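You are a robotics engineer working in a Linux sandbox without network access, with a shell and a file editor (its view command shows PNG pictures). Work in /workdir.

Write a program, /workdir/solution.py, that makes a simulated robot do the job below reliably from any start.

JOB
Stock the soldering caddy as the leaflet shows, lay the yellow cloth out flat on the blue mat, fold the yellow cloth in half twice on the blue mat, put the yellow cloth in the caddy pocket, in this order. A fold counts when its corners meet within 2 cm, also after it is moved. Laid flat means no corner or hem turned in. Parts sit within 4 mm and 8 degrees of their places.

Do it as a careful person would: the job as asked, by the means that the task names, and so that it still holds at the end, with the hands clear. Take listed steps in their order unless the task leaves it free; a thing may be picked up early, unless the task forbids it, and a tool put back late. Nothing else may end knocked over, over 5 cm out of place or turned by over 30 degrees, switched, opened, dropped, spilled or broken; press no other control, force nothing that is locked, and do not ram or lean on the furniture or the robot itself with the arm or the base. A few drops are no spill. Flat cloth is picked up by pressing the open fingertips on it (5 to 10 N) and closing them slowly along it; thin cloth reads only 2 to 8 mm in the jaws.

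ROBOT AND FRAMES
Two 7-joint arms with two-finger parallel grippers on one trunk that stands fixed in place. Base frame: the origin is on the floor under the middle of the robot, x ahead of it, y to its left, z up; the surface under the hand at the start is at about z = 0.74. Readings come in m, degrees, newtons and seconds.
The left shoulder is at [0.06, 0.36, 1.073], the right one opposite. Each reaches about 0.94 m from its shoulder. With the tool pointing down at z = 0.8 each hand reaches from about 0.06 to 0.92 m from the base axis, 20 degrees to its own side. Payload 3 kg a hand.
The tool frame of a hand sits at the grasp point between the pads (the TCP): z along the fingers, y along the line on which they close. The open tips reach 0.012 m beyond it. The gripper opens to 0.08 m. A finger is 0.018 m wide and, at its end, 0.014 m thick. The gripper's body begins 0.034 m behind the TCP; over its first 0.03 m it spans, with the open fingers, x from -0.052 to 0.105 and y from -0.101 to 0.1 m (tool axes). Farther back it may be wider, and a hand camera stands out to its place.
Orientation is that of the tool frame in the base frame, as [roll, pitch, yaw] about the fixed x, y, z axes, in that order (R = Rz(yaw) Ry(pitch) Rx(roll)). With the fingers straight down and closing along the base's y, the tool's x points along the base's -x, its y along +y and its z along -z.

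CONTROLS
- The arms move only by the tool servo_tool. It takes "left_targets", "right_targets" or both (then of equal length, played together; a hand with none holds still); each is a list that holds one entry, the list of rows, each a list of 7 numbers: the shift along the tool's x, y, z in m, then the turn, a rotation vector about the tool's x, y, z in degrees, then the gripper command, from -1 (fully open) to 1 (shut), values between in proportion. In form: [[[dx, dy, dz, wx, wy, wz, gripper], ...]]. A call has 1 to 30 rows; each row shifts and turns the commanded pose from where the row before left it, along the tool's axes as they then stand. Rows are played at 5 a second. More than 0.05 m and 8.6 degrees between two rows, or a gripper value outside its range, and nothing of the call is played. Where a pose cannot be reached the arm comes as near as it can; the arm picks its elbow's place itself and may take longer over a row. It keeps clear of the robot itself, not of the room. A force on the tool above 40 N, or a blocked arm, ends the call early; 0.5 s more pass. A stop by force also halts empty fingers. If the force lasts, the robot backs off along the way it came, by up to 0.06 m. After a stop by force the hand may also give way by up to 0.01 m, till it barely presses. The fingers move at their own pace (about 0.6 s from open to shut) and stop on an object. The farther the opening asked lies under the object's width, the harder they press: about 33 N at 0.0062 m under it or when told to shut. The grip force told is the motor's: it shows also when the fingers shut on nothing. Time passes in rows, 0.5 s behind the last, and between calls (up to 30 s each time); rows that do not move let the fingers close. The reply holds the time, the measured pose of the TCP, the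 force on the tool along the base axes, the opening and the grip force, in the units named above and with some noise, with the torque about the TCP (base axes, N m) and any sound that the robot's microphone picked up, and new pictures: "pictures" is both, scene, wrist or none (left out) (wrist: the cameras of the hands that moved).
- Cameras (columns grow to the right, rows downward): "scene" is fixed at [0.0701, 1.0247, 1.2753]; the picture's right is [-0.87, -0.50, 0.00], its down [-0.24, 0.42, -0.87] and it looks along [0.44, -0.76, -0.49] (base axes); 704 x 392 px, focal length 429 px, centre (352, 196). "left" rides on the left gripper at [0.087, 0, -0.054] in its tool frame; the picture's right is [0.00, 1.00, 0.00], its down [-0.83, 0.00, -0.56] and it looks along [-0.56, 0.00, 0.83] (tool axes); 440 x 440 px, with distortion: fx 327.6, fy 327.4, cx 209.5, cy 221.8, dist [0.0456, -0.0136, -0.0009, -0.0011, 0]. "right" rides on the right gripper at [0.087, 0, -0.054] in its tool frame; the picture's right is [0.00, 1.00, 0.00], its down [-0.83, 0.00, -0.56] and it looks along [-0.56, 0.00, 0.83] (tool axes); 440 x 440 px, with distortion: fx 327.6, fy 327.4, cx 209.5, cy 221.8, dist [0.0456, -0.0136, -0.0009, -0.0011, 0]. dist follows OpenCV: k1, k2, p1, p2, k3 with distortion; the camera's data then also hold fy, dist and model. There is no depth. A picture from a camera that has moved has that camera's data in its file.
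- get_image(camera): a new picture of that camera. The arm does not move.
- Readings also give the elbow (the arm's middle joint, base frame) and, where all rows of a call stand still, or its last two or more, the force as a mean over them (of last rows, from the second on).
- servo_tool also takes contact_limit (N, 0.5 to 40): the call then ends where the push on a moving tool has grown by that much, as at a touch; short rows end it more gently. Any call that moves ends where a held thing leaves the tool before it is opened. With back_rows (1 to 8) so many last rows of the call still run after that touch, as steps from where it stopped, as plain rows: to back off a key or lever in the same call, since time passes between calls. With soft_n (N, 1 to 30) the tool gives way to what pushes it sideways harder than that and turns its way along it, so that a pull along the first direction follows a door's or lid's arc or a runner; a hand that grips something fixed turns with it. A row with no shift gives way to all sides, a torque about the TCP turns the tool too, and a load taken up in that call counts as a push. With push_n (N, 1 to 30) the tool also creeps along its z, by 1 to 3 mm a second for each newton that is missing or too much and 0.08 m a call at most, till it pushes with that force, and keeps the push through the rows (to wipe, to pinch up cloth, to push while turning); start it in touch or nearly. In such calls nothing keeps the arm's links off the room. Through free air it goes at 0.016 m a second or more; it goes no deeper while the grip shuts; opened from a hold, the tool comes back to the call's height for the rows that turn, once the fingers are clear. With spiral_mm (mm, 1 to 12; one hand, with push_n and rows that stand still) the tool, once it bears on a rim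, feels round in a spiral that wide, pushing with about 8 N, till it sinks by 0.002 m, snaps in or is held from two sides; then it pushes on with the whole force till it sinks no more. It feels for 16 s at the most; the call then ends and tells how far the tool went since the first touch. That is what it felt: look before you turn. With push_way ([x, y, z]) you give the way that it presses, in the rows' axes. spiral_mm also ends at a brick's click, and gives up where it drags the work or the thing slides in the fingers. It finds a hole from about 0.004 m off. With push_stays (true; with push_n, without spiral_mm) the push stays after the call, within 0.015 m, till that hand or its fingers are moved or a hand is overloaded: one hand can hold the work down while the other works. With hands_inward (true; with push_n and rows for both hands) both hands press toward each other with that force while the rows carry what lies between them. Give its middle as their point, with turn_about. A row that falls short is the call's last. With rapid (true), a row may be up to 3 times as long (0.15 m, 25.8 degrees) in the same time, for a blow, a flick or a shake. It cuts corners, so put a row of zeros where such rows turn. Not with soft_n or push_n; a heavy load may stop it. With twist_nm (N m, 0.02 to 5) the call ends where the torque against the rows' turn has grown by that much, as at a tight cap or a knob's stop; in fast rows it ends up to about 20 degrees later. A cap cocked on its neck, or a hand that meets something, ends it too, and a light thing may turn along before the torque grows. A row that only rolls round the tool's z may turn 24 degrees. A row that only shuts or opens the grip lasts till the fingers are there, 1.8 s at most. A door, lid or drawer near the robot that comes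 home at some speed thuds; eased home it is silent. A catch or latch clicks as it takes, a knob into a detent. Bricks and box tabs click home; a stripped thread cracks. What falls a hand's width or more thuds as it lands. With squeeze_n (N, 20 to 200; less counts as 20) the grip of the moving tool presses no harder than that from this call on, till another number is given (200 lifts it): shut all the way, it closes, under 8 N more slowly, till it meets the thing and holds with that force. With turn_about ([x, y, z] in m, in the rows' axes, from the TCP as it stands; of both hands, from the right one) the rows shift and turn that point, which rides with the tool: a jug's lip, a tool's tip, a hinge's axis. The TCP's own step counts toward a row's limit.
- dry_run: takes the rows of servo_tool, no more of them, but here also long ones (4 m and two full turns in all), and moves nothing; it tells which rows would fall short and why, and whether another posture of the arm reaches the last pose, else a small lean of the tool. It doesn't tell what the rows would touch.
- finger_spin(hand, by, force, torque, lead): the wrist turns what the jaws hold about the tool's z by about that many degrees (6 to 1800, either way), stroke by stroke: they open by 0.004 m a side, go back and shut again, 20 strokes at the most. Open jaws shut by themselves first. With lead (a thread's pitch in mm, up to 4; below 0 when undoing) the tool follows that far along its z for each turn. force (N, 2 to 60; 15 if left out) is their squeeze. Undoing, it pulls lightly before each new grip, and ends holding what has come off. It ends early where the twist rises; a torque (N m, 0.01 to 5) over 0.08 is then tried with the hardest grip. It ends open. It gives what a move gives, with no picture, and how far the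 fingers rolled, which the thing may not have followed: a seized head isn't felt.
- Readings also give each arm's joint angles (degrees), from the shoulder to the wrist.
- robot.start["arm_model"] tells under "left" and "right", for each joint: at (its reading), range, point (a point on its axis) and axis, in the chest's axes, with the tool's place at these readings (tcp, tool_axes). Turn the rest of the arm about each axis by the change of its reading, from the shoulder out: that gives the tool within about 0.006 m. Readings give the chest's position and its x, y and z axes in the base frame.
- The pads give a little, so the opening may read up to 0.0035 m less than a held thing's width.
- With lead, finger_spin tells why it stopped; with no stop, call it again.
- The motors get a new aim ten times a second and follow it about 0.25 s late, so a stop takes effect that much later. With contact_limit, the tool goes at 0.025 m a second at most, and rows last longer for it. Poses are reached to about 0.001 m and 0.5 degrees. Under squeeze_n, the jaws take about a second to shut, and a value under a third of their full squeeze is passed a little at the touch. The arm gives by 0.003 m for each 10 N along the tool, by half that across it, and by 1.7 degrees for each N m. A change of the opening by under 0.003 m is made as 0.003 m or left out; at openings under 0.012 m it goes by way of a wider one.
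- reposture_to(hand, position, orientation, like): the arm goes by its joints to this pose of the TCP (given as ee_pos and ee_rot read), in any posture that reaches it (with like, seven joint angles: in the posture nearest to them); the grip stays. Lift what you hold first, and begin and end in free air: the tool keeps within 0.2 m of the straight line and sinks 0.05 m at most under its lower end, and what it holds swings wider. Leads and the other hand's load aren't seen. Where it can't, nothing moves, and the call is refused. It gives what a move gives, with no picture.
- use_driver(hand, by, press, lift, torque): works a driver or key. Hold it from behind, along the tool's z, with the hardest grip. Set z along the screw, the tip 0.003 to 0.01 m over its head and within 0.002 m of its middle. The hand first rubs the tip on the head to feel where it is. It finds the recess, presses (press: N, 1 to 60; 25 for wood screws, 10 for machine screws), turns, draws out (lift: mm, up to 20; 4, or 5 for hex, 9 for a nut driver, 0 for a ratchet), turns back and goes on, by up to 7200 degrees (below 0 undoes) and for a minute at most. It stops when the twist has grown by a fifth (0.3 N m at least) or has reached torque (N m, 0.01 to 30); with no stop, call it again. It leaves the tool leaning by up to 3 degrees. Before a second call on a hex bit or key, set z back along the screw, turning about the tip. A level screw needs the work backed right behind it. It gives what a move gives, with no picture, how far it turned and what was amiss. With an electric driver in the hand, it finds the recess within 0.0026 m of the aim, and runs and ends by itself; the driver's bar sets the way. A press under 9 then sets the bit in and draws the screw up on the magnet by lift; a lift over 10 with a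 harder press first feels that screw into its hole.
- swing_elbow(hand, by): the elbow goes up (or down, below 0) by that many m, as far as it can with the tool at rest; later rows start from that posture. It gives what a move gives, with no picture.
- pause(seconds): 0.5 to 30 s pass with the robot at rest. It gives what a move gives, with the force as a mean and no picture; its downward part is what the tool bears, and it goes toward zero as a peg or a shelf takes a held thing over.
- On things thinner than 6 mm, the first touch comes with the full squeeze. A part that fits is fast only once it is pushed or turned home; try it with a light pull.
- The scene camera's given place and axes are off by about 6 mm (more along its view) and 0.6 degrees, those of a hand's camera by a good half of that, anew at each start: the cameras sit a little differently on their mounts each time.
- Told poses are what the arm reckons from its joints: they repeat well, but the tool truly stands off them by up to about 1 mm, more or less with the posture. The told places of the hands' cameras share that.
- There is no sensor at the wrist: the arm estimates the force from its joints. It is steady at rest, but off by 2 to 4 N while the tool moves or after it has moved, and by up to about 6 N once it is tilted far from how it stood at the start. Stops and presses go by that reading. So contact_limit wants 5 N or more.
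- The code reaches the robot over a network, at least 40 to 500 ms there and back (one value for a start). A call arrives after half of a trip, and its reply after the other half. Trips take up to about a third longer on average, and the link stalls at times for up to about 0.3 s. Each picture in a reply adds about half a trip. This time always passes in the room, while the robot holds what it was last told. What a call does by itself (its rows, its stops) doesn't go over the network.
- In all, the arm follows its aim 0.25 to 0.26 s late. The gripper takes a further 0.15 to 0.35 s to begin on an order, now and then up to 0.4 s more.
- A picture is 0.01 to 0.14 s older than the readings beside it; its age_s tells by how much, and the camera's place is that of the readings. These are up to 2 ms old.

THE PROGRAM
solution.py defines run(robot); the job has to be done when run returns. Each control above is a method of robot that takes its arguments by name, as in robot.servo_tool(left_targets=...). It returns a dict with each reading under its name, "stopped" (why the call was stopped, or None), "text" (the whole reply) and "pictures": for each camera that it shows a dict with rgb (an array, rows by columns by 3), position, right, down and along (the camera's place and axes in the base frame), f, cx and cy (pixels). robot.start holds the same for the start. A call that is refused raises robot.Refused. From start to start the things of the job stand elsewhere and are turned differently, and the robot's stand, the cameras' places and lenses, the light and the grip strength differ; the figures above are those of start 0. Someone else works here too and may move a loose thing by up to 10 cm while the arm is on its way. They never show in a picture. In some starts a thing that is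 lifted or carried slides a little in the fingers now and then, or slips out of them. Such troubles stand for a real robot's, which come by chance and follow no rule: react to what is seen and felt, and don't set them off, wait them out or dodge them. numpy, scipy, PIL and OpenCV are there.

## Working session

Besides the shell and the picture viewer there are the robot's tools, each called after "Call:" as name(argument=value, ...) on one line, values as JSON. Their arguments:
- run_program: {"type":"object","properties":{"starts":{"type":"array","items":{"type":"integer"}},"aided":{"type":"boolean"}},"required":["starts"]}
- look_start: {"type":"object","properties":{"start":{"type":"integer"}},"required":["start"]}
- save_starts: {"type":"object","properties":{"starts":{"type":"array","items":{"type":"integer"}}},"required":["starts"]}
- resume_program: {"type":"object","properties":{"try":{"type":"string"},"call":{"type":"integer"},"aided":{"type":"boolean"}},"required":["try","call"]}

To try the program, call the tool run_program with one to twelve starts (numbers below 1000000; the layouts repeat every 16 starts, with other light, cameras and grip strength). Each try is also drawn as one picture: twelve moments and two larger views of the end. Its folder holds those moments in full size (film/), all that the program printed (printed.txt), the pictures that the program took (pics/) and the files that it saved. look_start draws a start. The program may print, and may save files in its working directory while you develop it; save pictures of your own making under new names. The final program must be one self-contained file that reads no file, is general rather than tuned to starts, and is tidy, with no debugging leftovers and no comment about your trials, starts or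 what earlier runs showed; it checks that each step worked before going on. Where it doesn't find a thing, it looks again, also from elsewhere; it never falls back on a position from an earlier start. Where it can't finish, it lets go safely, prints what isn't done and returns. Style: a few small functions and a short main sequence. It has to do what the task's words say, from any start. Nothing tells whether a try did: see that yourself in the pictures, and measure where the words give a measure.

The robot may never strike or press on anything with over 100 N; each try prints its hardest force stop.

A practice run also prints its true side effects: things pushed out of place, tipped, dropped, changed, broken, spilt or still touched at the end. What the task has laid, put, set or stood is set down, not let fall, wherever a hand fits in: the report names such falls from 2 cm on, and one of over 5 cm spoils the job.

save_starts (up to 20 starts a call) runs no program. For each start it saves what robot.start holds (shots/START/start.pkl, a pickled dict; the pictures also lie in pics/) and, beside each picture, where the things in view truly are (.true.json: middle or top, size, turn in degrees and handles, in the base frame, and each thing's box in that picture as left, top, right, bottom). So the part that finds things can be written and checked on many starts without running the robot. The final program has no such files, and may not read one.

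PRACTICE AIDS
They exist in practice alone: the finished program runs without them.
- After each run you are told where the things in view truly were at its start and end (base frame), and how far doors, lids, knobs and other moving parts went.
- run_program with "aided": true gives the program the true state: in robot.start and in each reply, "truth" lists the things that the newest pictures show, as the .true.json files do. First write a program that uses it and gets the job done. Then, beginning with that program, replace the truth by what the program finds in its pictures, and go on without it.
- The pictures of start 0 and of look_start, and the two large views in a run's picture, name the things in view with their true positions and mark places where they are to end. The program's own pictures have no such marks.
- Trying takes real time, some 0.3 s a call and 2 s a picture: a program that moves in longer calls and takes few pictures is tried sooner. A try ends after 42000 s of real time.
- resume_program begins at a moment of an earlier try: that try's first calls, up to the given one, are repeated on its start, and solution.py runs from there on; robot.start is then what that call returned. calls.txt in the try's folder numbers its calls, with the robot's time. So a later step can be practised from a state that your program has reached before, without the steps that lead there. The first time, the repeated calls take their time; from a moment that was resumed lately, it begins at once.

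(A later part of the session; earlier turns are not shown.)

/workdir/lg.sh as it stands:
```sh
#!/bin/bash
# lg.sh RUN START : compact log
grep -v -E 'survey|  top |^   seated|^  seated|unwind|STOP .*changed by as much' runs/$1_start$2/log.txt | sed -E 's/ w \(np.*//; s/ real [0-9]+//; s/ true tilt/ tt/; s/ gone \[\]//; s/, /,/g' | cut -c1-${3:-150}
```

Call:
run_program(starts=[433,434,435,437,438,441,442,443,444,445,446,447], aided=true)

```text
start 433: the program ran to its end; ended at 402 s after 203 calls; force stops 0; side effects: none; picture: runs/027_start433/film.png
truly, at the start (base frame, m): cleaner bottle middle [0.62, 0.485, 0.796], turned 93.0 degrees; flux bottle middle [0.615, 0.404, 0.79], turned -68.0 degrees; solder paste jar middle [0.519, 0.408, 0.772], turned -145.0 degrees; solder tube middle [0.556, 0.461, 0.789], turned -54.0 degrees; tip tinner pot middle [0.533, 0.529, 0.765], turned -121.0 degrees; solder mask bottle middle [0.408, 0.534, 0.776], turned 127.0 degrees; swab box middle [0.638, 0.538, 0.778], turned 165.0 degrees; yellow cloth middle [0.592, -0.141, 0.757], its own corners [[0.702, -0.122, 0.744], [0.647, -0.193, 0.741], [0.547, -0.156, 0.741], [0.551, -0.037, 0.741]], 28% lying open; blue mat top [0.745, 0.195, 0.74], turned 90.0 degrees; caddy pocket top [0.535, 0.141, 0.754], turned -90.0 degrees
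truly, at the end (base frame, m): cleaner bottle middle [0.612, 0.336, 0.8], turned 92.0 degrees; flux bottle middle [0.56, 0.274, 0.794], turned -128.0 degrees; solder paste jar middle [0.46, 0.274, 0.776], turned 153.0 degrees; solder tube middle [0.56, 0.336, 0.793], turned -70.0 degrees; tip tinner pot middle [0.461, 0.337, 0.771], turned -114.0 degrees; solder mask bottle middle [0.512, 0.336, 0.79], turned 127.0 degrees; swab box middle [0.612, 0.275, 0.792], turned 90.0 degrees; braid box middle [0.512, 0.274, 0.78], turned -90.0 degrees; yellow cloth middle [0.592, -0.141, 0.757], its own corners [[0.702, -0.122, 0.744], [0.647, -0.193, 0.741], [0.547, -0.156, 0.741], [0.551, -0.037, 0.741]], 28% lying open; blue mat top [0.745, 0.195, 0.74], turned 90.0 degrees; logger box middle [0.475, -0.51, 0.76], turned -87.0 degrees; soldering caddy middle [0.535, 0.204, 0.761], turned -90.0 degrees; servo box middle [0.635, -0.51, 0.757], turned -87.0 degrees; caddy board middle [0.535, 0.27, 0.75], turned -90.0 degrees; brown carton left bottom flap middle [0.435, -0.67, 0.748], turned to 0.0 degrees (shut 90.0, open 0.0); brown carton left wall middle [0.515, -0.67, 0.748], turned to 2.0 degrees (shut 90.0, open 0.0)
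truly, parts that move: brown carton left bottom flap turns from 90 (shut) to 0 (open) degrees: 0 at the start, 0 to 0 on the way, 0 at the end; brown carton left wall turns from 90 (shut) to 0 (open) degrees: 2 at the start, 2 to 2 on the way, 2 at the end; brown carton left top flap turns from 90 (shut) to 0 (open) degrees: 0 at the start, 0 to 0 on the way, 0 at the end; brown carton front bottom flap turns from 90 (shut) to 0 (open) degrees: 0 at the start, 0 to 0 on the way, 0 at the end

start 434: the program ran to its end; ended at 332 s after 186 calls; force stops 0; side effects: none; picture: runs/027_start434/film.png
truly, at the start (base frame, m): cleaner bottle middle [0.662, 0.561, 0.796], turned 57.0 degrees; flux bottle middle [0.697, 0.436, 0.78], turned -138.0 degrees; solder paste jar middle [0.571, 0.524, 0.772], turned -102.0 degrees; solder tube middle [0.462, 0.589, 0.779], turned 14.0 degrees; tip tinner pot middle [0.505, 0.536, 0.767], turned -90.0 degrees; solder mask bottle middle [0.591, 0.586, 0.776], turned 178.0 degrees; swab box middle [0.417, 0.637, 0.752], turned 169.0 degrees; braid box middle [0.359, 0.456, 0.749], turned 122.0 degrees; yellow cloth middle [0.565, -0.078, 0.758], its own corners [[0.669, -0.064, 0.745], [0.614, -0.122, 0.741], [0.529, -0.1, 0.741], [0.509, 0.001, 0.741]], 29% lying open; blue mat top [0.745, 0.245, 0.74], turned 90.0 degrees; caddy pocket top [0.535, 0.191, 0.754], turned -90.0 degrees; soldering caddy middle [0.535, 0.254, 0.761], turned -90.0 degrees; caddy board middle [0.535, 0.32, 0.75], turned -90.0 degrees; caddy leaflet middle [0.862, 0.332, 0.873], turned -91.0 degrees
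truly, at the end (base frame, m): cleaner bottle middle [0.613, 0.386, 0.8], turned 56.0 degrees; flux bottle middle [0.56, 0.325, 0.794], turned -138.0 degrees; solder paste jar middle [0.461, 0.325, 0.776], turned -71.0 degrees; solder tube middle [0.561, 0.386, 0.793], turned 13.0 degrees; tip tinner pot middle [0.461, 0.387, 0.771], turned -90.0 degrees; solder mask bottle middle [0.512, 0.387, 0.79], turned 133.0 degrees; swab box middle [0.612, 0.325, 0.792], turned 90.0 degrees; braid box middle [0.513, 0.324, 0.78], turned -90.0 degrees; yellow cloth middle [0.565, -0.078, 0.758], its own corners [[0.669, -0.064, 0.745], [0.614, -0.122, 0.741], [0.529, -0.1, 0.741], [0.509, 0.001, 0.741]], 29% lying open; blue mat top [0.745, 0.245, 0.74], turned 90.0 degrees; caddy pocket top [0.534, 0.192, 0.754], turned -90.0 degrees; logger box middle [0.475, -0.46, 0.76], turned -87.0 degrees; servo box middle [0.635, -0.46, 0.757], turned -87.0 degrees; brown carton left bottom flap middle [0.435, -0.62, 0.748], turned to 0.0 degrees (shut 90.0, open 0.0); brown carton left wall middle [0.515, -0.62, 0.748], turned to 2.0 degrees (shut 90.0, open 0.0); soldering caddy middle [0.534, 0.255, 0.761], turned -90.0 degrees
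truly, parts that move: brown carton left bottom flap turns from 90 (shut) to 0 (open) degrees: 0 at the start, 0 to 0 on the way, 0 at the end; brown carton left wall turns from 90 (shut) to 0 (open) degrees: 2 at the start, 2 to 2 on the way, 2 at the end; brown carton front bottom flap turns from 90 (shut) to 0 (open) degrees: 0 at the start, 0 to 0 on the way, 0 at the end

start 435: the program ran to its end; ended at 727 s after 459 calls; force stops 0; side effects: none; picture: runs/027_start435/film.png
truly, at the start (base frame, m): cleaner bottle middle [0.581, 0.386, 0.796], turned -90.0 degrees; flux bottle middle [0.676, 0.287, 0.754], turned 89.0 degrees; solder paste jar middle [0.514, 0.46, 0.757], turned 4.0 degrees; solder tube middle [0.579, 0.439, 0.779], turned 136.0 degrees; tip tinner pot middle [0.454, 0.431, 0.764], turned -66.0 degrees; solder mask bottle middle [0.436, 0.347, 0.786], turned -58.0 degrees; swab box middle [0.502, 0.327, 0.788], turned 70.0 degrees; braid box middle [0.372, 0.38, 0.776], turned -116.0 degrees; yellow cloth middle [0.447, -0.254, 0.762], its own corners [[0.544, -0.235, 0.741], [0.485, -0.3, 0.741], [0.408, -0.291, 0.741], [0.458, -0.149, 0.76]], 22% lying open; blue mat top [0.695, 0.095, 0.74], turned 90.0 degrees; caddy pocket top [0.485, 0.041, 0.754], turned -90.0 degrees; soldering caddy middle [0.485, 0.104, 0.761], turned -90.0 degrees; caddy board middle [0.485, 0.17, 0.75], turned -90.0 degrees; caddy leaflet middle [0.793, -0.002, 0.873], turned -83.0 degrees
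truly, at the end (base frame, m): flux bottle middle [0.625, 0.579, 0.754], turned 59.0 degrees; tip tinner pot middle [0.454, 0.431, 0.764], turned -66.0 degrees; solder mask bottle middle [0.436, 0.347, 0.786], turned -59.0 degrees; braid box middle [0.372, 0.38, 0.776], turned -116.0 degrees; yellow cloth middle [0.447, -0.254, 0.762], its own corners [[0.544, -0.235, 0.741], [0.485, -0.3, 0.741], [0.408, -0.291, 0.741], [0.458, -0.149, 0.76]], 22% lying open; caddy pocket top [0.485, 0.041, 0.754], turned -90.0 degrees; logger box middle [0.425, -0.61, 0.76], turned -87.0 degrees; servo box middle [0.585, -0.61, 0.757], turned -87.0 degrees
UNFINISHED not in the caddy: flux bottle, solder tube, braid box, mask bottle, tinner pot, paste jar

start 437: the program ran to its end; ended at 320 s after 187 calls; force stops 0; side effects: none; picture: runs/027_start437/film.png
truly, at the start (base frame, m): cleaner bottle middle [0.585, 0.415, 0.796], turned -73.0 degrees; flux bottle middle [0.634, 0.287, 0.78], turned 59.0 degrees; solder paste jar middle [0.483, 0.384, 0.772], turned -107.0 degrees; solder tube middle [0.386, 0.319, 0.789], turned -96.0 degrees; tip tinner pot middle [0.334, 0.278, 0.763], turned -179.0 degrees; solder mask bottle middle [0.54, 0.324, 0.786], turned -116.0 degrees; swab box middle [0.38, 0.496, 0.761], turned 19.0 degrees; braid box middle [0.356, 0.384, 0.776], turned -178.0 degrees; yellow cloth middle [0.423, -0.243, 0.759], its own corners [[0.526, -0.217, 0.741], [0.47, -0.289, 0.741], [0.378, -0.267, 0.741], [0.434, -0.158, 0.785]], 27% lying open; blue mat top [0.695, 0.095, 0.74], turned 90.0 degrees; caddy pocket top [0.485, 0.041, 0.754], turned -90.0 degrees; soldering caddy middle [0.485, 0.104, 0.761], turned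 -90.0 degrees; caddy board middle [0.485, 0.17, 0.75], turned -90.0 degrees; caddy leaflet middle [0.821, 0.151, 0.873], turned -98.0 degrees
truly, at the end (base frame, m): cleaner bottle middle [0.562, 0.237, 0.8], turned -74.0 degrees; flux bottle middle [0.511, 0.174, 0.794], turned 59.0 degrees; solder paste jar middle [0.411, 0.175, 0.776], turned -77.0 degrees; solder tube middle [0.51, 0.236, 0.793], turned -96.0 degrees; tip tinner pot middle [0.411, 0.235, 0.771], turned -177.0 degrees; solder mask bottle middle [0.462, 0.236, 0.79], turned -71.0 degrees; swab box middle [0.562, 0.174, 0.792], turned -90.0 degrees; braid box middle [0.463, 0.175, 0.78], turned -90.0 degrees; yellow cloth middle [0.423, -0.243, 0.759], its own corners [[0.526, -0.217, 0.741], [0.47, -0.289, 0.741], [0.378, -0.267, 0.741], [0.434, -0.158, 0.785]], 27% lying open; blue mat top [0.695, 0.095, 0.74], turned 90.0 degrees; caddy pocket top [0.485, 0.041, 0.754], turned -90.0 degrees; logger box middle [0.425, -0.61, 0.76], turned -87.0 degrees; servo box middle [0.585, -0.61, 0.757], turned -87.0 degrees; soldering caddy middle [0.485, 0.104, 0.761], turned -90.0 degrees; caddy board middle [0.485, 0.17, 0.75], turned -90.0 degrees

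start 438: the program ran to its end; ended at 652 s after 357 calls; force stops 0; side effects: none; picture: runs/027_start438/film.png
truly, at the start (base frame, m): cleaner bottle middle [0.717, 0.423, 0.76], turned -42.0 degrees; flux bottle middle [0.688, 0.24, 0.78], turned 131.0 degrees; solder paste jar middle [0.372, 0.405, 0.757], turned -141.0 degrees; solder tube middle [0.61, 0.346, 0.789], turned 146.0 degrees; tip tinner pot middle [0.572, 0.274, 0.767], turned 154.0 degrees; solder mask bottle middle [0.484, 0.261, 0.786], turned -13.0 degrees; swab box middle [0.529, 0.35, 0.788], turned -70.0 degrees; braid box middle [0.476, 0.35, 0.776], turned -70.0 degrees; yellow cloth middle [0.498, -0.24, 0.76], its own corners [[0.6, -0.232, 0.742], [0.534, -0.287, 0.741], [0.444, -0.23, 0.741], [0.542, -0.165, 0.749]], 24% lying open; blue mat top [0.745, 0.045, 0.74], turned 90.0 degrees; caddy pocket top [0.535, -0.009, 0.754], turned -90.0 degrees; soldering caddy middle [0.535, 0.054, 0.761], turned -90.0 degrees; caddy board middle [0.535, 0.12, 0.75], turned -90.0 degrees; caddy leaflet middle [0.87, 0.01, 0.873], turned -92.0 degrees
truly, at the end (base frame, m): cleaner bottle middle [0.612, 0.186, 0.8], turned 70.0 degrees; flux bottle middle [0.561, 0.124, 0.794], turned 132.0 degrees; solder paste jar middle [0.461, 0.123, 0.776], turned 156.0 degrees; solder tube middle [0.56, 0.186, 0.793], turned -164.0 degrees; tip tinner pot middle [0.46, 0.186, 0.771], turned 169.0 degrees; solder mask bottle middle [0.513, 0.186, 0.79], turned 9.0 degrees; swab box middle [0.614, 0.124, 0.792], turned -90.0 degrees; braid box middle [0.512, 0.123, 0.78], turned -90.0 degrees; yellow cloth middle [0.498, -0.24, 0.76], its own corners [[0.6, -0.232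, 0.742], [0.534, -0.287, 0.741], [0.444, -0.23, 0.741], [0.542, -0.165, 0.749]], 24% lying open; blue mat top [0.745, 0.045, 0.74], turned 90.0 degrees; caddy pocket top [0.535, -0.009, 0.754], turned -90.0 degrees; soldering caddy middle [0.535, 0.054, 0.761], turned -90.0 degrees; caddy board middle [0.535, 0.12, 0.75], turned -90.0 degrees; logger box middle [0.475, -0.66, 0.76], turned -87.0 degrees; servo box middle [0.635, -0.66, 0.757], turned -87.0 degrees

start 441: the program ran to its end; ended at 418 s after 227 calls; force stops 0; side effects: none; picture: runs/027_start441/film.png
truly, at the start (base frame, m): cleaner bottle middle [0.607, 0.485, 0.76], turned -1.0 degrees; flux bottle middle [0.635, 0.283, 0.78], turned -162.0 degrees; solder paste jar middle [0.546, 0.367, 0.772], turned -179.0 degrees; solder tube middle [0.528, 0.412, 0.789], turned -63.0 degrees; tip tinner pot middle [0.453, 0.418, 0.767], turned 157.0 degrees; solder mask bottle middle [0.315, 0.461, 0.752], turned -105.0 degrees; swab box middle [0.391, 0.386, 0.788], turned -90.0 degrees; braid box middle [0.311, 0.389, 0.749], turned 65.0 degrees; yellow cloth middle [0.54, -0.257, 0.757], its own corners [[0.653, -0.233, 0.741], [0.584, -0.3, 0.741], [0.447, -0.271, 0.744], [0.565, -0.203, 0.764]], 26% lying open; blue mat top [0.695, 0.095, 0.74], turned 90.0 degrees; caddy pocket top [0.485, 0.041, 0.754], turned -90.0 degrees; soldering caddy middle [0.485, 0.104, 0.761], turned -90.0 degrees; caddy board middle [0.485, 0.17, 0.75], turned -90.0 degrees; caddy leaflet middle [0.805, 0.22, 0.873], turned -83.0 degrees
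truly, at the end (base frame, m): cleaner bottle middle [0.563, 0.237, 0.8], turned 94.0 degrees; flux bottle middle [0.51, 0.174, 0.794], turned -146.0 degrees; solder paste jar middle [0.41, 0.174, 0.776], turned 121.0 degrees; solder tube middle [0.511, 0.237, 0.793], turned -63.0 degrees; tip tinner pot middle [0.41, 0.236, 0.771], turned 156.0 degrees; solder mask bottle middle [0.461, 0.237, 0.79], turned 138.0 degrees; swab box middle [0.563, 0.174, 0.792], turned -90.0 degrees; braid box middle [0.462, 0.174, 0.78], turned 90.0 degrees; yellow cloth middle [0.54, -0.257, 0.757], its own corners [[0.653, -0.233, 0.741], [0.584, -0.3, 0.741], [0.447, -0.271, 0.744], [0.565, -0.203, 0.764]], 26% lying open; blue mat top [0.695, 0.095, 0.74], turned 90.0 degrees; caddy pocket top [0.485, 0.042, 0.754], turned -90.0 degrees; soldering caddy middle [0.485, 0.105, 0.761], turned -90.0 degrees; caddy board middle [0.485, 0.17, 0.75], turned -90.0 degrees; logger box middle [0.425, -0.61, 0.76], turned -87.0 degrees; servo box middle [0.585, -0.61, 0.757], turned -87.0 degrees; caddy leaflet middle [0.805, 0.22, 0.873], turned -83.0 degrees

start 442: the program ran to its end; ended at 848 s after 349 calls; force stops 0; side effects: none; picture: runs/027_start442/film.png
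truly, at the start (base frame, m): cleaner bottle middle [0.579, 0.349, 0.796], turned -91.0 degrees; flux bottle middle [0.681, 0.302, 0.754], turned -89.0 degrees; solder paste jar middle [0.512, 0.286, 0.772], turned -163.0 degrees; solder tube middle [0.526, 0.421, 0.75], turned 0.0 degrees; tip tinner pot middle [0.332, 0.237, 0.763], turned 77.0 degrees; solder mask bottle middle [0.303, 0.314, 0.752], turned -90.0 degrees; swab box middle [0.42, 0.268, 0.788], turned -129.0 degrees; braid box middle [0.471, 0.389, 0.766], turned -160.0 degrees; yellow cloth middle [0.463, -0.244, 0.758], its own corners [[0.574, -0.269, 0.743], [0.504, -0.306, 0.741], [0.412, -0.228, 0.741], [0.5, -0.181, 0.761]], 28% lying open; blue mat top [0.695, 0.045, 0.74], turned 90.0 degrees; caddy pocket top [0.485, -0.009, 0.754], turned -90.0 degrees; caddy leaflet middle [0.807, 0.129, 0.873], turned -93.0 degrees; soldering caddy middle [0.485, 0.054, 0.761], turned -90.0 degrees; caddy board middle [0.485, 0.12, 0.75], turned -90.0 degrees
truly, at the end (base frame, m): cleaner bottle middle [0.563, 0.186, 0.8], turned -92.0 degrees; flux bottle middle [0.681, 0.302, 0.754], turned -89.0 degrees; solder paste jar middle [0.512, 0.286, 0.772], turned -163.0 degrees; solder tube middle [0.525, 0.547, 0.779], turned -70.0 degrees; tip tinner pot middle [0.604, 0.429, 0.757], turned 15.0 degrees; solder mask bottle middle [0.383, 0.53, 0.752], turned -150.0 degrees; swab box middle [0.563, 0.125, 0.792], turned -90.0 degrees; braid box middle [0.471, 0.389, 0.766], turned -160.0 degrees; yellow cloth middle [0.463, -0.244, 0.758], its own corners [[0.574, -0.269, 0.743], [0.504, -0.306, 0.741], [0.412, -0.228, 0.741], [0.5, -0.181, 0.761]], 28% lying open; blue mat top [0.695, 0.045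, 0.74], turned 90.0 degrees; caddy pocket top [0.485, -0.009, 0.754], turned -90.0 degrees; soldering caddy middle [0.485, 0.054, 0.761], turned -90.0 degrees; logger box middle [0.425, -0.66, 0.76], turned -87.0 degrees; caddy board middle [0.485, 0.12, 0.75], turned -90.0 degrees; servo box middle [0.585, -0.66, 0.757], turned -87.0 degrees
UNFINISHED not in the caddy: flux bottle, solder tube, braid box, mask bottle, tinner pot, paste jar

start 443: the program ran to its end; ended at 342 s after 186 calls; force stops 0; side effects: none; picture: runs/027_start443/film.png
truly, at the start (base frame, m): cleaner bottle middle [0.631, 0.436, 0.796], turned -90.0 degrees; flux bottle middle [0.69, 0.359, 0.78], turned -88.0 degrees; solder paste jar middle [0.58, 0.371, 0.772], turned -48.0 degrees; solder tube middle [0.55, 0.483, 0.779], turned 134.0 degrees; tip tinner pot middle [0.501, 0.413, 0.767], turned -70.0 degrees; solder mask bottle middle [0.352, 0.442, 0.752], turned -89.0 degrees; swab box middle [0.447, 0.486, 0.778], turned -11.0 degrees; braid box middle [0.38, 0.337, 0.772], turned 28.0 degrees; yellow cloth middle [0.539, -0.233, 0.762], its own corners [[0.631, -0.21, 0.741], [0.572, -0.283, 0.741], [0.487, -0.229, 0.743], [0.583, -0.169, 0.744]], 20% lying open; blue mat top [0.745, 0.145, 0.74], turned 90.0 degrees; caddy pocket top [0.535, 0.091, 0.754], turned -90.0 degrees; soldering caddy middle [0.535, 0.154, 0.761], turned -90.0 degrees; caddy board middle [0.535, 0.22, 0.75], turned -90.0 degrees; caddy leaflet middle [0.837, 0.224, 0.873], turned -91.0 degrees
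truly, at the end (base frame, m): cleaner bottle middle [0.613, 0.286, 0.8], turned -89.0 degrees; flux bottle middle [0.56, 0.223, 0.794], turned -88.0 degrees; solder paste jar middle [0.46, 0.222, 0.776], turned -107.0 degrees; solder tube middle [0.56, 0.285, 0.793], turned 134.0 degrees; tip tinner pot middle [0.46, 0.285, 0.771], turned -69.0 degrees; solder mask bottle middle [0.512, 0.286, 0.79], turned 154.0 degrees; swab box middle [0.613, 0.223, 0.792], turned 91.0 degrees; braid box middle [0.513, 0.224, 0.78], turned 90.0 degrees; yellow cloth middle [0.539, -0.233, 0.762], its own corners [[0.631, -0.21, 0.741], [0.572, -0.283, 0.741], [0.487, -0.229, 0.743], [0.583, -0.169, 0.744]], 20% lying open; blue mat top [0.745, 0.145, 0.74], turned 90.0 degrees; caddy pocket top [0.535, 0.09, 0.754], turned -90.0 degrees; logger box middle [0.475, -0.56, 0.76], turned -87.0 degrees; soldering caddy middle [0.535, 0.153, 0.761], turned -90.0 degrees; caddy board middle [0.535, 0.22, 0.75], turned -90.0 degrees; servo box middle [0.635, -0.56, 0.757], turned -87.0 degrees; caddy leaflet middle [0.837, 0.224, 0.873], turned -91.0 degrees
truly, parts that move: brown carton left bottom flap turns from 90 (shut) to 0 (open) degrees: 0 at the start, 0 to 0 on the way, 0 at the end

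start 444: the program ran to its end; ended at 723 s after 493 calls; force stops 1, the hardest at 40 N; side effects: none; picture: runs/027_start444/film.png
truly, at the start (base frame, m): cleaner bottle middle [0.518, 0.394, 0.796], turned 91.0 degrees; flux bottle middle [0.674, 0.235, 0.76], turned 77.0 degrees; solder paste jar middle [0.454, 0.368, 0.772], turned 30.0 degrees; solder tube middle [0.339, 0.251, 0.779], turned -178.0 degrees; tip tinner pot middle [0.448, 0.439, 0.763], turned -122.0 degrees; solder mask bottle middle [0.303, 0.367, 0.752], turned 90.0 degrees; swab box middle [0.357, 0.486, 0.752], turned -13.0 degrees; braid box middle [0.391, 0.32, 0.776], turned -90.0 degrees; yellow cloth middle [0.419, -0.247, 0.758], its own corners [[0.525, -0.221, 0.741], [0.464, -0.294, 0.741], [0.392, -0.264, 0.741], [0.363, -0.153, 0.741]], 29% lying open; blue mat top [0.695, 0.095, 0.74], turned 90.0 degrees; caddy pocket top [0.485, 0.041, 0.754], turned -90.0 degrees; soldering caddy middle [0.485, 0.104, 0.761], turned -90.0 degrees; caddy board middle [0.485, 0.17, 0.75], turned -90.0 degrees; caddy leaflet middle [0.8, 0.062, 0.873], turned -90.0 degrees
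truly, at the end (base frame, m): cleaner bottle middle [0.565, 0.479, 0.786], turned 92.0 degrees; flux bottle middle [0.485, 0.619, 0.754], turned 90.0 degrees; solder paste jar middle [0.454, 0.368, 0.772], turned 30.0 degrees; solder tube middle [0.339, 0.251, 0.779], turned -178.0 degrees; tip tinner pot middle [0.425, 0.48, 0.757], turned -120.0 degrees; solder mask bottle middle [0.303, 0.367, 0.752], turned 90.0 degrees; swab box middle [0.666, 0.579, 0.752], turned -97.0 degrees; braid box middle [0.391, 0.32, 0.776], turned -90.0 degrees; yellow cloth middle [0.419, -0.247, 0.758], its own corners [[0.525, -0.221, 0.741], [0.464, -0.294, 0.741], [0.392, -0.264, 0.741], [0.363, -0.153, 0.741]], 29% lying open; blue mat top [0.695, 0.095, 0.74], turned 90.0 degrees; logger box middle [0.425, -0.61, 0.76], turned -87.0 degrees; servo box middle [0.585, -0.61, 0.757], turned -87.0 degrees
UNFINISHED not in the caddy: swab box, cleaner bottle, flux bottle, solder tube, braid box, mask bottle, tinner pot, paste jar

start 445: the program ran to its end; ended at 930 s after 357 calls; force stops 8, the hardest at 106 N; side effects: none; picture: runs/027_start445/film.png
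truly, at the start (base frame, m): cleaner bottle middle [0.745, 0.404, 0.76], turned 88.0 degrees; flux bottle middle [0.685, 0.239, 0.78], turned 94.0 degrees; solder paste jar middle [0.537, 0.326, 0.772], turned -156.0 degrees; solder tube middle [0.42, 0.435, 0.779], turned 99.0 degrees; tip tinner pot middle [0.505, 0.386, 0.767], turned -90.0 degrees; solder mask bottle middle [0.614, 0.414, 0.786], turned 162.0 degrees; swab box middle [0.432, 0.38, 0.788], turned -47.0 degrees; braid box middle [0.441, 0.32, 0.776], turned -90.0 degrees; yellow cloth middle [0.567, -0.191, 0.759], its own corners [[0.673, -0.178, 0.741], [0.602, -0.247, 0.741], [0.518, -0.182, 0.741], [0.623, -0.124, 0.755]], 27% lying open; blue mat top [0.745, 0.095, 0.74], turned 90.0 degrees; caddy pocket top [0.535, 0.041, 0.754], turned -90.0 degrees; soldering caddy middle [0.535, 0.104, 0.761], turned -90.0 degrees; caddy board middle [0.535, 0.17, 0.75], turned -90.0 degrees; caddy leaflet middle [0.871, 0.167, 0.873], turned -91.0 degrees
truly, at the end (base frame, m): cleaner bottle middle [0.745, 0.404, 0.76], turned 88.0 degrees; flux bottle middle [0.456, 0.621, 0.78], turned 94.0 degrees; solder paste jar middle [0.535, 0.52, 0.762], turned -156.0 degrees; solder tube middle [0.495, 0.58, 0.779], turned 100.0 degrees; tip tinner pot middle [0.554, 0.62, 0.757], turned -89.0 degrees; solder mask bottle middle [0.435, 0.52, 0.776], turned 161.0 degrees; swab box middle [0.612, 0.175, 0.792], turned -90.0 degrees; braid box middle [0.654, 0.561, 0.766], turned -90.0 degrees; yellow cloth middle [0.567, -0.191, 0.759], its own corners [[0.673, -0.178, 0.741], [0.602, -0.247, 0.741], [0.518, -0.182, 0.741], [0.623, -0.124, 0.755]], 27% lying open; blue mat top [0.745, 0.095, 0.74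], turned 90.0 degrees; caddy pocket top [0.535, 0.041, 0.754], turned -90.0 degrees; logger box middle [0.475, -0.61, 0.76], turned -87.0 degrees; soldering caddy middle [0.535, 0.104, 0.761], turned -90.0 degrees; caddy board middle [0.535, 0.17, 0.75], turned -90.0 degrees; servo box middle [0.635, -0.61, 0.757], turned -87.0 degrees; caddy leaflet middle [0.871, 0.167, 0.873], turned -91.0 degrees
UNFINISHED not in the caddy: cleaner bottle, flux bottle, solder tube, braid box, mask bottle, tinner pot, paste jar

start 446: the program ran to its end; ended at 286 s after 154 calls; force stops 0; side effects: none; picture: runs/027_start446/film.png
truly, at the start (base frame, m): cleaner bottle middle [0.376, 0.403, 0.796], turned -142.0 degrees; flux bottle middle [0.642, 0.275, 0.78], turned 120.0 degrees; solder paste jar middle [0.519, 0.438, 0.762], turned 63.0 degrees; solder tube middle [0.448, 0.368, 0.789], turned -150.0 degrees; tip tinner pot middle [0.452, 0.418, 0.767], turned 3.0 degrees; solder mask bottle middle [0.494, 0.3, 0.786], turned -26.0 degrees; swab box middle [0.516, 0.369, 0.788], turned -131.0 degrees; braid box middle [0.384, 0.342, 0.776], turned -2.0 degrees; yellow cloth middle [0.504, -0.246, 0.759], its own corners [[0.6, -0.207, 0.745], [0.559, -0.28, 0.741], [0.42, -0.276, 0.741], [0.468, -0.162, 0.753]], 25% lying open; blue mat top [0.695, 0.095, 0.74], turned 90.0 degrees; caddy pocket top [0.485, 0.041, 0.754], turned -90.0 degrees; soldering caddy middle [0.485, 0.104, 0.761], turned -90.0 degrees; caddy board middle [0.485, 0.17, 0.75], turned -90.0 degrees; caddy leaflet middle [0.809, 0.185, 0.873], turned -88.0 degrees
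truly, at the end (base frame, m): cleaner bottle middle [0.563, 0.236, 0.8], turned -141.0 degrees; flux bottle middle [0.511, 0.175, 0.794], turned 105.0 degrees; solder paste jar middle [0.411, 0.175, 0.776], turned 94.0 degrees; solder tube middle [0.512, 0.236, 0.793], turned -150.0 degrees; tip tinner pot middle [0.41, 0.237, 0.771], turned 3.0 degrees; solder mask bottle middle [0.462, 0.237, 0.79], turned -11.0 degrees; swab box middle [0.563, 0.175, 0.792], turned -90.0 degrees; braid box middle [0.463, 0.175, 0.78], turned 90.0 degrees; yellow cloth middle [0.504, -0.246, 0.759], its own corners [[0.6, -0.207, 0.745], [0.559, -0.28, 0.741], [0.42, -0.276, 0.741], [0.468, -0.162, 0.753]], 25% lying open; blue mat top [0.695, 0.095, 0.74], turned 90.0 degrees; caddy pocket top [0.485, 0.041, 0.754], turned -90.0 degrees; logger box middle [0.425, -0.61, 0.76], turned -87.0 degrees; servo box middle [0.585, -0.61, 0.757], turned -87.0 degrees; soldering caddy middle [0.485, 0.104, 0.761], turned -90.0 degrees; caddy board middle [0.485, 0.17, 0.75], turned -90.0 degrees; caddy leaflet middle [0.809, 0.185, 0.873], turned -88.0 degrees

start 447: the program ran to its end; ended at 901 s after 387 calls; force stops 0; side effects: none; picture: runs/027_start447/film.png
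truly, at the start (base frame, m): cleaner bottle middle [0.528, 0.49, 0.76], turned -178.0 degrees; flux bottle middle [0.613, 0.294, 0.78], turned -179.0 degrees; solder paste jar middle [0.462, 0.368, 0.772], turned -2.0 degrees; solder tube middle [0.469, 0.32, 0.789], turned -90.0 degrees; tip tinner pot middle [0.405, 0.386, 0.767], turned -90.0 degrees; solder mask bottle middle [0.252, 0.348, 0.752], turned 90.0 degrees; swab box middle [0.3, 0.476, 0.752], turned 47.0 degrees; braid box middle [0.341, 0.32, 0.776], turned -90.0 degrees; yellow cloth middle [0.385, -0.214, 0.756], its own corners [[0.501, -0.205, 0.743], [0.434, -0.26, 0.741], [0.289, -0.224, 0.741], [0.328, -0.104, 0.741]], 31% lying open; blue mat top [0.645, 0.095, 0.74], turned 90.0 degrees; caddy pocket top [0.435, 0.041, 0.754], turned -90.0 degrees; caddy leaflet middle [0.758, 0.18, 0.873], turned -86.0 degrees; soldering caddy middle [0.435, 0.104, 0.761], turned -90.0 degrees; caddy board middle [0.435, 0.17, 0.75], turned -90.0 degrees
truly, at the end (base frame, m): cleaner bottle middle [0.513, 0.236, 0.8], turned -101.0 degrees; flux bottle middle [0.461, 0.174, 0.794], turned -164.0 degrees; solder paste jar middle [0.434, 0.62, 0.762], turned -2.0 degrees; solder tube middle [0.461, 0.237, 0.793], turned -44.0 degrees; tip tinner pot middle [0.535, 0.52, 0.757], turned -90.0 degrees; solder mask bottle middle [0.252, 0.348, 0.752], turned 90.0 degrees; swab box middle [0.512, 0.175, 0.792], turned -90.0 degrees; braid box middle [0.412, 0.175, 0.78], turned 90.0 degrees; yellow cloth middle [0.385, -0.214, 0.756], its own corners [[0.501, -0.205, 0.743], [0.434, -0.26, 0.741], [0.289, -0.224, 0.741], [0.328, -0.104, 0.741]], 31% lying open; blue mat top [0.645, 0.095, 0.74],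 turned 90.0 degrees; caddy pocket top [0.435, 0.041, 0.754], turned -90.0 degrees; soldering caddy middle [0.435, 0.104, 0.761], turned -90.0 degrees; caddy board middle [0.435, 0.17, 0.75], turned -90.0 degrees; logger box middle [0.375, -0.61, 0.76], turned -87.0 degrees; servo box middle [0.535, -0.61, 0.757], turned -87.0 degrees; caddy leaflet middle [0.758, 0.18, 0.873], turned -86.0 degrees
UNFINISHED not in the caddy: mask bottle, tinner pot, paste jar
```

```bash
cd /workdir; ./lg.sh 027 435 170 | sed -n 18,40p
```

```text
  down 0.0016 t 86.6 | l [0.5629,0.2355,0.8191] F [-1.3,-0.4,0.6] w 0.0387
== flux bottle t 89.7
   flux bottle again 0.84 moved [-0.3  0.1 -0. ] at [0.677,0.286,0.754] tilt 90 err [0.9,-0.6,-0.0] tt 90
== solder tube t 92.3
  plan solder tube 5.04 620 200 pick [0.58,0.438,0.809,0.0,0.0,0.0] 0.0840 put [0.485,0.62,0.809,-0.0,0.0,0.0] 0.1572 w [0.02,0.032]
   solder tube again 0.88 moved [-0.1  0.2  0. ] at [0.579,0.438,0.779] tilt 0 err [0.4,-0.5,0.0] tt 0
  gripped 0.0200 t 106.8 | l [0.5795,0.4389,0.8088] F [0.7,-0.3,0.1] w 0.0198
  in hand 0.73 foot [0.4,-0.4,0.9] turn [0.1,-1.7,-0.0] w 0.0198
   solder tube held at [0.485,0.619,0.829] tilt 0 err [0.2,0.2,-0.3] tt 0
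  down 0.0025 t 114.8 | l [0.4858,0.6199,0.8085] F [0.0,-1.3,0.5] w 0.0198
== flux bottle t 118.2
   flux bottle again 0.80 moved [ 0.3  0.1 -0. ] at [0.677,0.286,0.754] tilt 90 err [1.2,-0.5,-0.0] tt 90
  plan flux bottle 4.91 33 205 pick [0.682,0.286,0.758,-0.4,-14.995,-1.529] 0.0096 put [0.629,0.577,0.758,-7.844,-12.786,-31.529] 0.0112 w [0.028,0.04]
   flux bottle again 0.91 moved [-0.3  0.2  0. ] at [0.677,0.287,0.754] tilt 90 err [0.9,-0.3,-0.0] tt 90
  gripped 0.0280 t 134.2 | l [0.6814,0.2872,0.7576] F [0.7,0.3,1.2] w 0.027
  in hand 0.56 foot [1.0,-0.6,0.7] turn [0.1,0.7,0.3] w 0.027
   flux bottle held at [0.625,0.58,0.803] tilt 90 err [0.7,-0.3,-0.5] tt 90
  down 0.0026 t 141.9 | l [0.6292,0.5776,0.7575] F [-0.7,0.1,-0.5] w 0.027
== flux bottle t 145.8
  plan flux bottle 5.09 44 201 pick [0.629,0.577,0.756,0.0,0.0,-31.529] 0.0200 put [0.629,0.577,0.756,0.0,0.0,-31.529] 0.0200 w [0.028,0.04]
   flux bottle again 0.78 moved [6.3 9.9 0. ] at [0.632,0.59,0.754] tilt 90 err [0.7,-0.5,-0.0] tt 90
== flux bottle t 150.2
  plan flux bottle 5.09 35 202 pick [0.636,0.587,0.756,0.0,0.0,-31.054] 0.0104 put [0.629,0.577,0.756,0.0,0.0,-31.054] 0.0200 w [0.028,0.04]
```

```bash
cd /workdir && grep -n -E "STOP" runs/027_start44[45]/log.txt | grep -v "changed by" | cut -c1-190 | head; ./lg.sh 027 445 170 | sed -n 11,22p; echo ...; ./lg.sh 027 445 170 | grep -B4 -A3 -m2 "STOP"; echo; ./lg.sh 027 444 170 | sed -n 3,30p | grep -v -E "in hand|held|gripped"
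```

```text
runs/027_start444/log.txt:30:  STOP 83.6 stopped in row 25 (left hand): the held thing left the tool; the commanded pose is now the measured one
runs/027_start444/log.txt:54:  STOP 126.8 stopped in row 2 (left hand): the force on the tool passed its limit at 40 N (the readings are from after the stop); the commanded pose is now the m
runs/027_start444/log.txt:70:  STOP 161.5 stopped in row 4 (left hand): the held thing left the tool; the commanded pose is now the measured one
runs/027_start445/log.txt:41:  STOP 113.4 stopped in row 13 (left hand): the force on the tool passed its limit at 86 N (the readings are from after the stop); the commanded pose is now the 
runs/027_start445/log.txt:137:  STOP 359.8 stopped in row 12 (left hand): the force on the tool passed its limit at 106 N (the readings are from after the stop); the commanded pose is now th
runs/027_start445/log.txt:180:  STOP 463.9 stopped in row 13 (left hand): the force on the tool passed its limit at 87 N (the readings are from after the stop); the commanded pose is now the
runs/027_start445/log.txt:203:  STOP 513.0 stopped in row 12 (left hand): the force on the tool passed its limit at 77 N (the readings are from after the stop); the commanded pose is now the
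runs/027_start445/log.txt:247:  STOP 616.2 stopped in row 13 (left hand): the force on the tool passed its limit at 101 N (the readings are from after the stop); the commanded pose is now th
runs/027_start445/log.txt:270:  STOP 674.7 stopped in row 12 (left hand): the force on the tool passed its limit at 68 N (the readings are from after the stop); the commanded pose is now the
runs/027_start445/log.txt:314:  STOP 782.0 stopped in row 13 (left hand): the force on the tool passed its limit at 91 N (the readings are from after the stop); the commanded pose is now the
== cleaner bottle t 70.9
   cleaner bottle again 0.59 moved [-0.1 -0.3  0. ] at [0.745,0.404,0.76] tilt 90 err [-0.4,-0.4,-0.0] tt 90
== mask bottle t 73.2
== flux bottle t 73.2
== paste jar t 73.2
== tinner pot t 73.2
== solder tube t 73.2
== braid box t 73.2
== cleaner bottle t 101.6
  STOP 113.4 stopped in row 13 (left hand): the force on the tool passed its limit at 86 N (the readings are from after the stop); the commanded pose is now the me
   cleaner bottle again 0.49 moved [-1. -0.  0.] at [0.744,0.404,0.76] tilt 90 err [-1.0,-0.2,-0.0] tt 90
== mask bottle t 113.4
...
== tinner pot t 73.2
== solder tube t 73.2
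== braid box t 73.2
== cleaner bottle t 101.6
  STOP 113.4 stopped in row 13 (left hand): the force on the tool passed its limit at 86 N (the readings are from after the stop); the commanded pose is now the me
   cleaner bottle again 0.49 moved [-1. -0.  0.] at [0.744,0.404,0.76] tilt 90 err [-1.0,-0.2,-0.0] tt 90
== mask bottle t 113.4
== flux bottle t 113.4
--
  down 0.0032 t 328.0 | l [0.4944,0.5805,0.8092] F [-0.4,-0.5,0.7] w 0.0198
== cleaner bottle t 332.0
   cleaner bottle again 0.34 moved [-0.1 -0.1  0. ] at [0.566,0.261,0.76] tilt 90 err [-178.6,-142.7,-0.0] tt 90
== cleaner bottle t 347.3
  STOP 359.8 stopped in row 12 (left hand): the force on the tool passed its limit at 106 N (the readings are from after the stop); the commanded pose is now the m
   cleaner bottle again 0.48 moved [-0.7  0.1  0. ] at [0.744,0.404,0.76] tilt 90 err [-0.6,-0.4,-0.0] tt 90
== cleaner bottle t 376.1
   cleaner bottle again 0.66 moved [-0.4  0.   0. ] at [0.744,0.404,0.76] tilt 90 err [-0.6,-0.4,-0.0] tt 90

== flux bottle t 28.6
   flux bottle again 0.87 moved [-0.2  0.  -0.2] at [0.675,0.235,0.76] tilt 81 err [0.8,-0.2,0.1] tt 81
  plan flux bottle 5.22 28 180 pick [0.679,0.235,0.761,0.002,-9.359,0.015] 0.0164 put [0.49,0.62,0.754,-0.0,0.0,0.015] 0.0984 w [0.028,0.04]
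   flux bottle again 0.80 moved [ 0.2  0.  -0.1] at [0.675,0.235,0.76] tilt 80 err [1.0,-0.1,0.1] tt 81
  down 0.0042 t 60.3 | l [0.4901,0.6194,0.7552] F [1.3,-1.1,0.9] w 0.0269
== swab box t 63.8
   swab box again 0.90 moved [-0.1 -0.3  0. ] at [0.357,0.486,0.752] tilt 90 err [0.3,0.2,0.0] tt 90
  plan swab box 4.02 76 162 pick [0.362,0.506,0.758,-53.49,12.799,76.543] 0.0370 put [0.622,0.485,0.798,-30.311,-17.5,-60.0] 0.0260 w [0.042,0.054]
   swab box again 0.98 moved [0.2 0.2 0. ] at [0.358,0.486,0.752] tilt 90 err [0.6,0.4,0.0] tt 90
== swab box t 99.0
   swab box again 0.85 moved [ 0.   0.5 -1.1] at [0.648,0.447,0.752] tilt 90 err [0.8,-0.8,0.0] tt 90
  plan swab box 4.39 16 105 pick [0.666,0.415,0.758,-13.011,-7.463,-60.161] 0.0050 put [0.617,0.501,0.758,-7.537,-12.969,-30.161] 0.0136 w [0.042,0.054]
   swab box again 0.95 moved [ 0.3 -0.   0. ] at [0.648,0.447,0.752] tilt 91 err [1.2,-0.8,0.0] tt 90
  STOP 126.8 stopped in row 2 (left hand): the force on the tool passed its limit at 40 N (the readings are from after the stop); the commanded pose is now the mea
  down 0.0052 t 126.8 | l [0.618,0.5009,0.7601] F [1.6,0.6,2.3] w 0.0417
== swab box t 130.4
  plan swab box 5.21 24 193 pick [0.61,0.505,0.756,-0.0,0.0,-30.161] 0.0136 put [0.61,0.505,0.756,-0.0,0.0,-30.161] 0.0136 w [0.042,0.054]
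   swab box again 0.93 moved [-1.3 -1.5  0. ] at [0.584,0.518,0.752] tilt 90 err [-0.0,-0.1,0.0] tt 90
```

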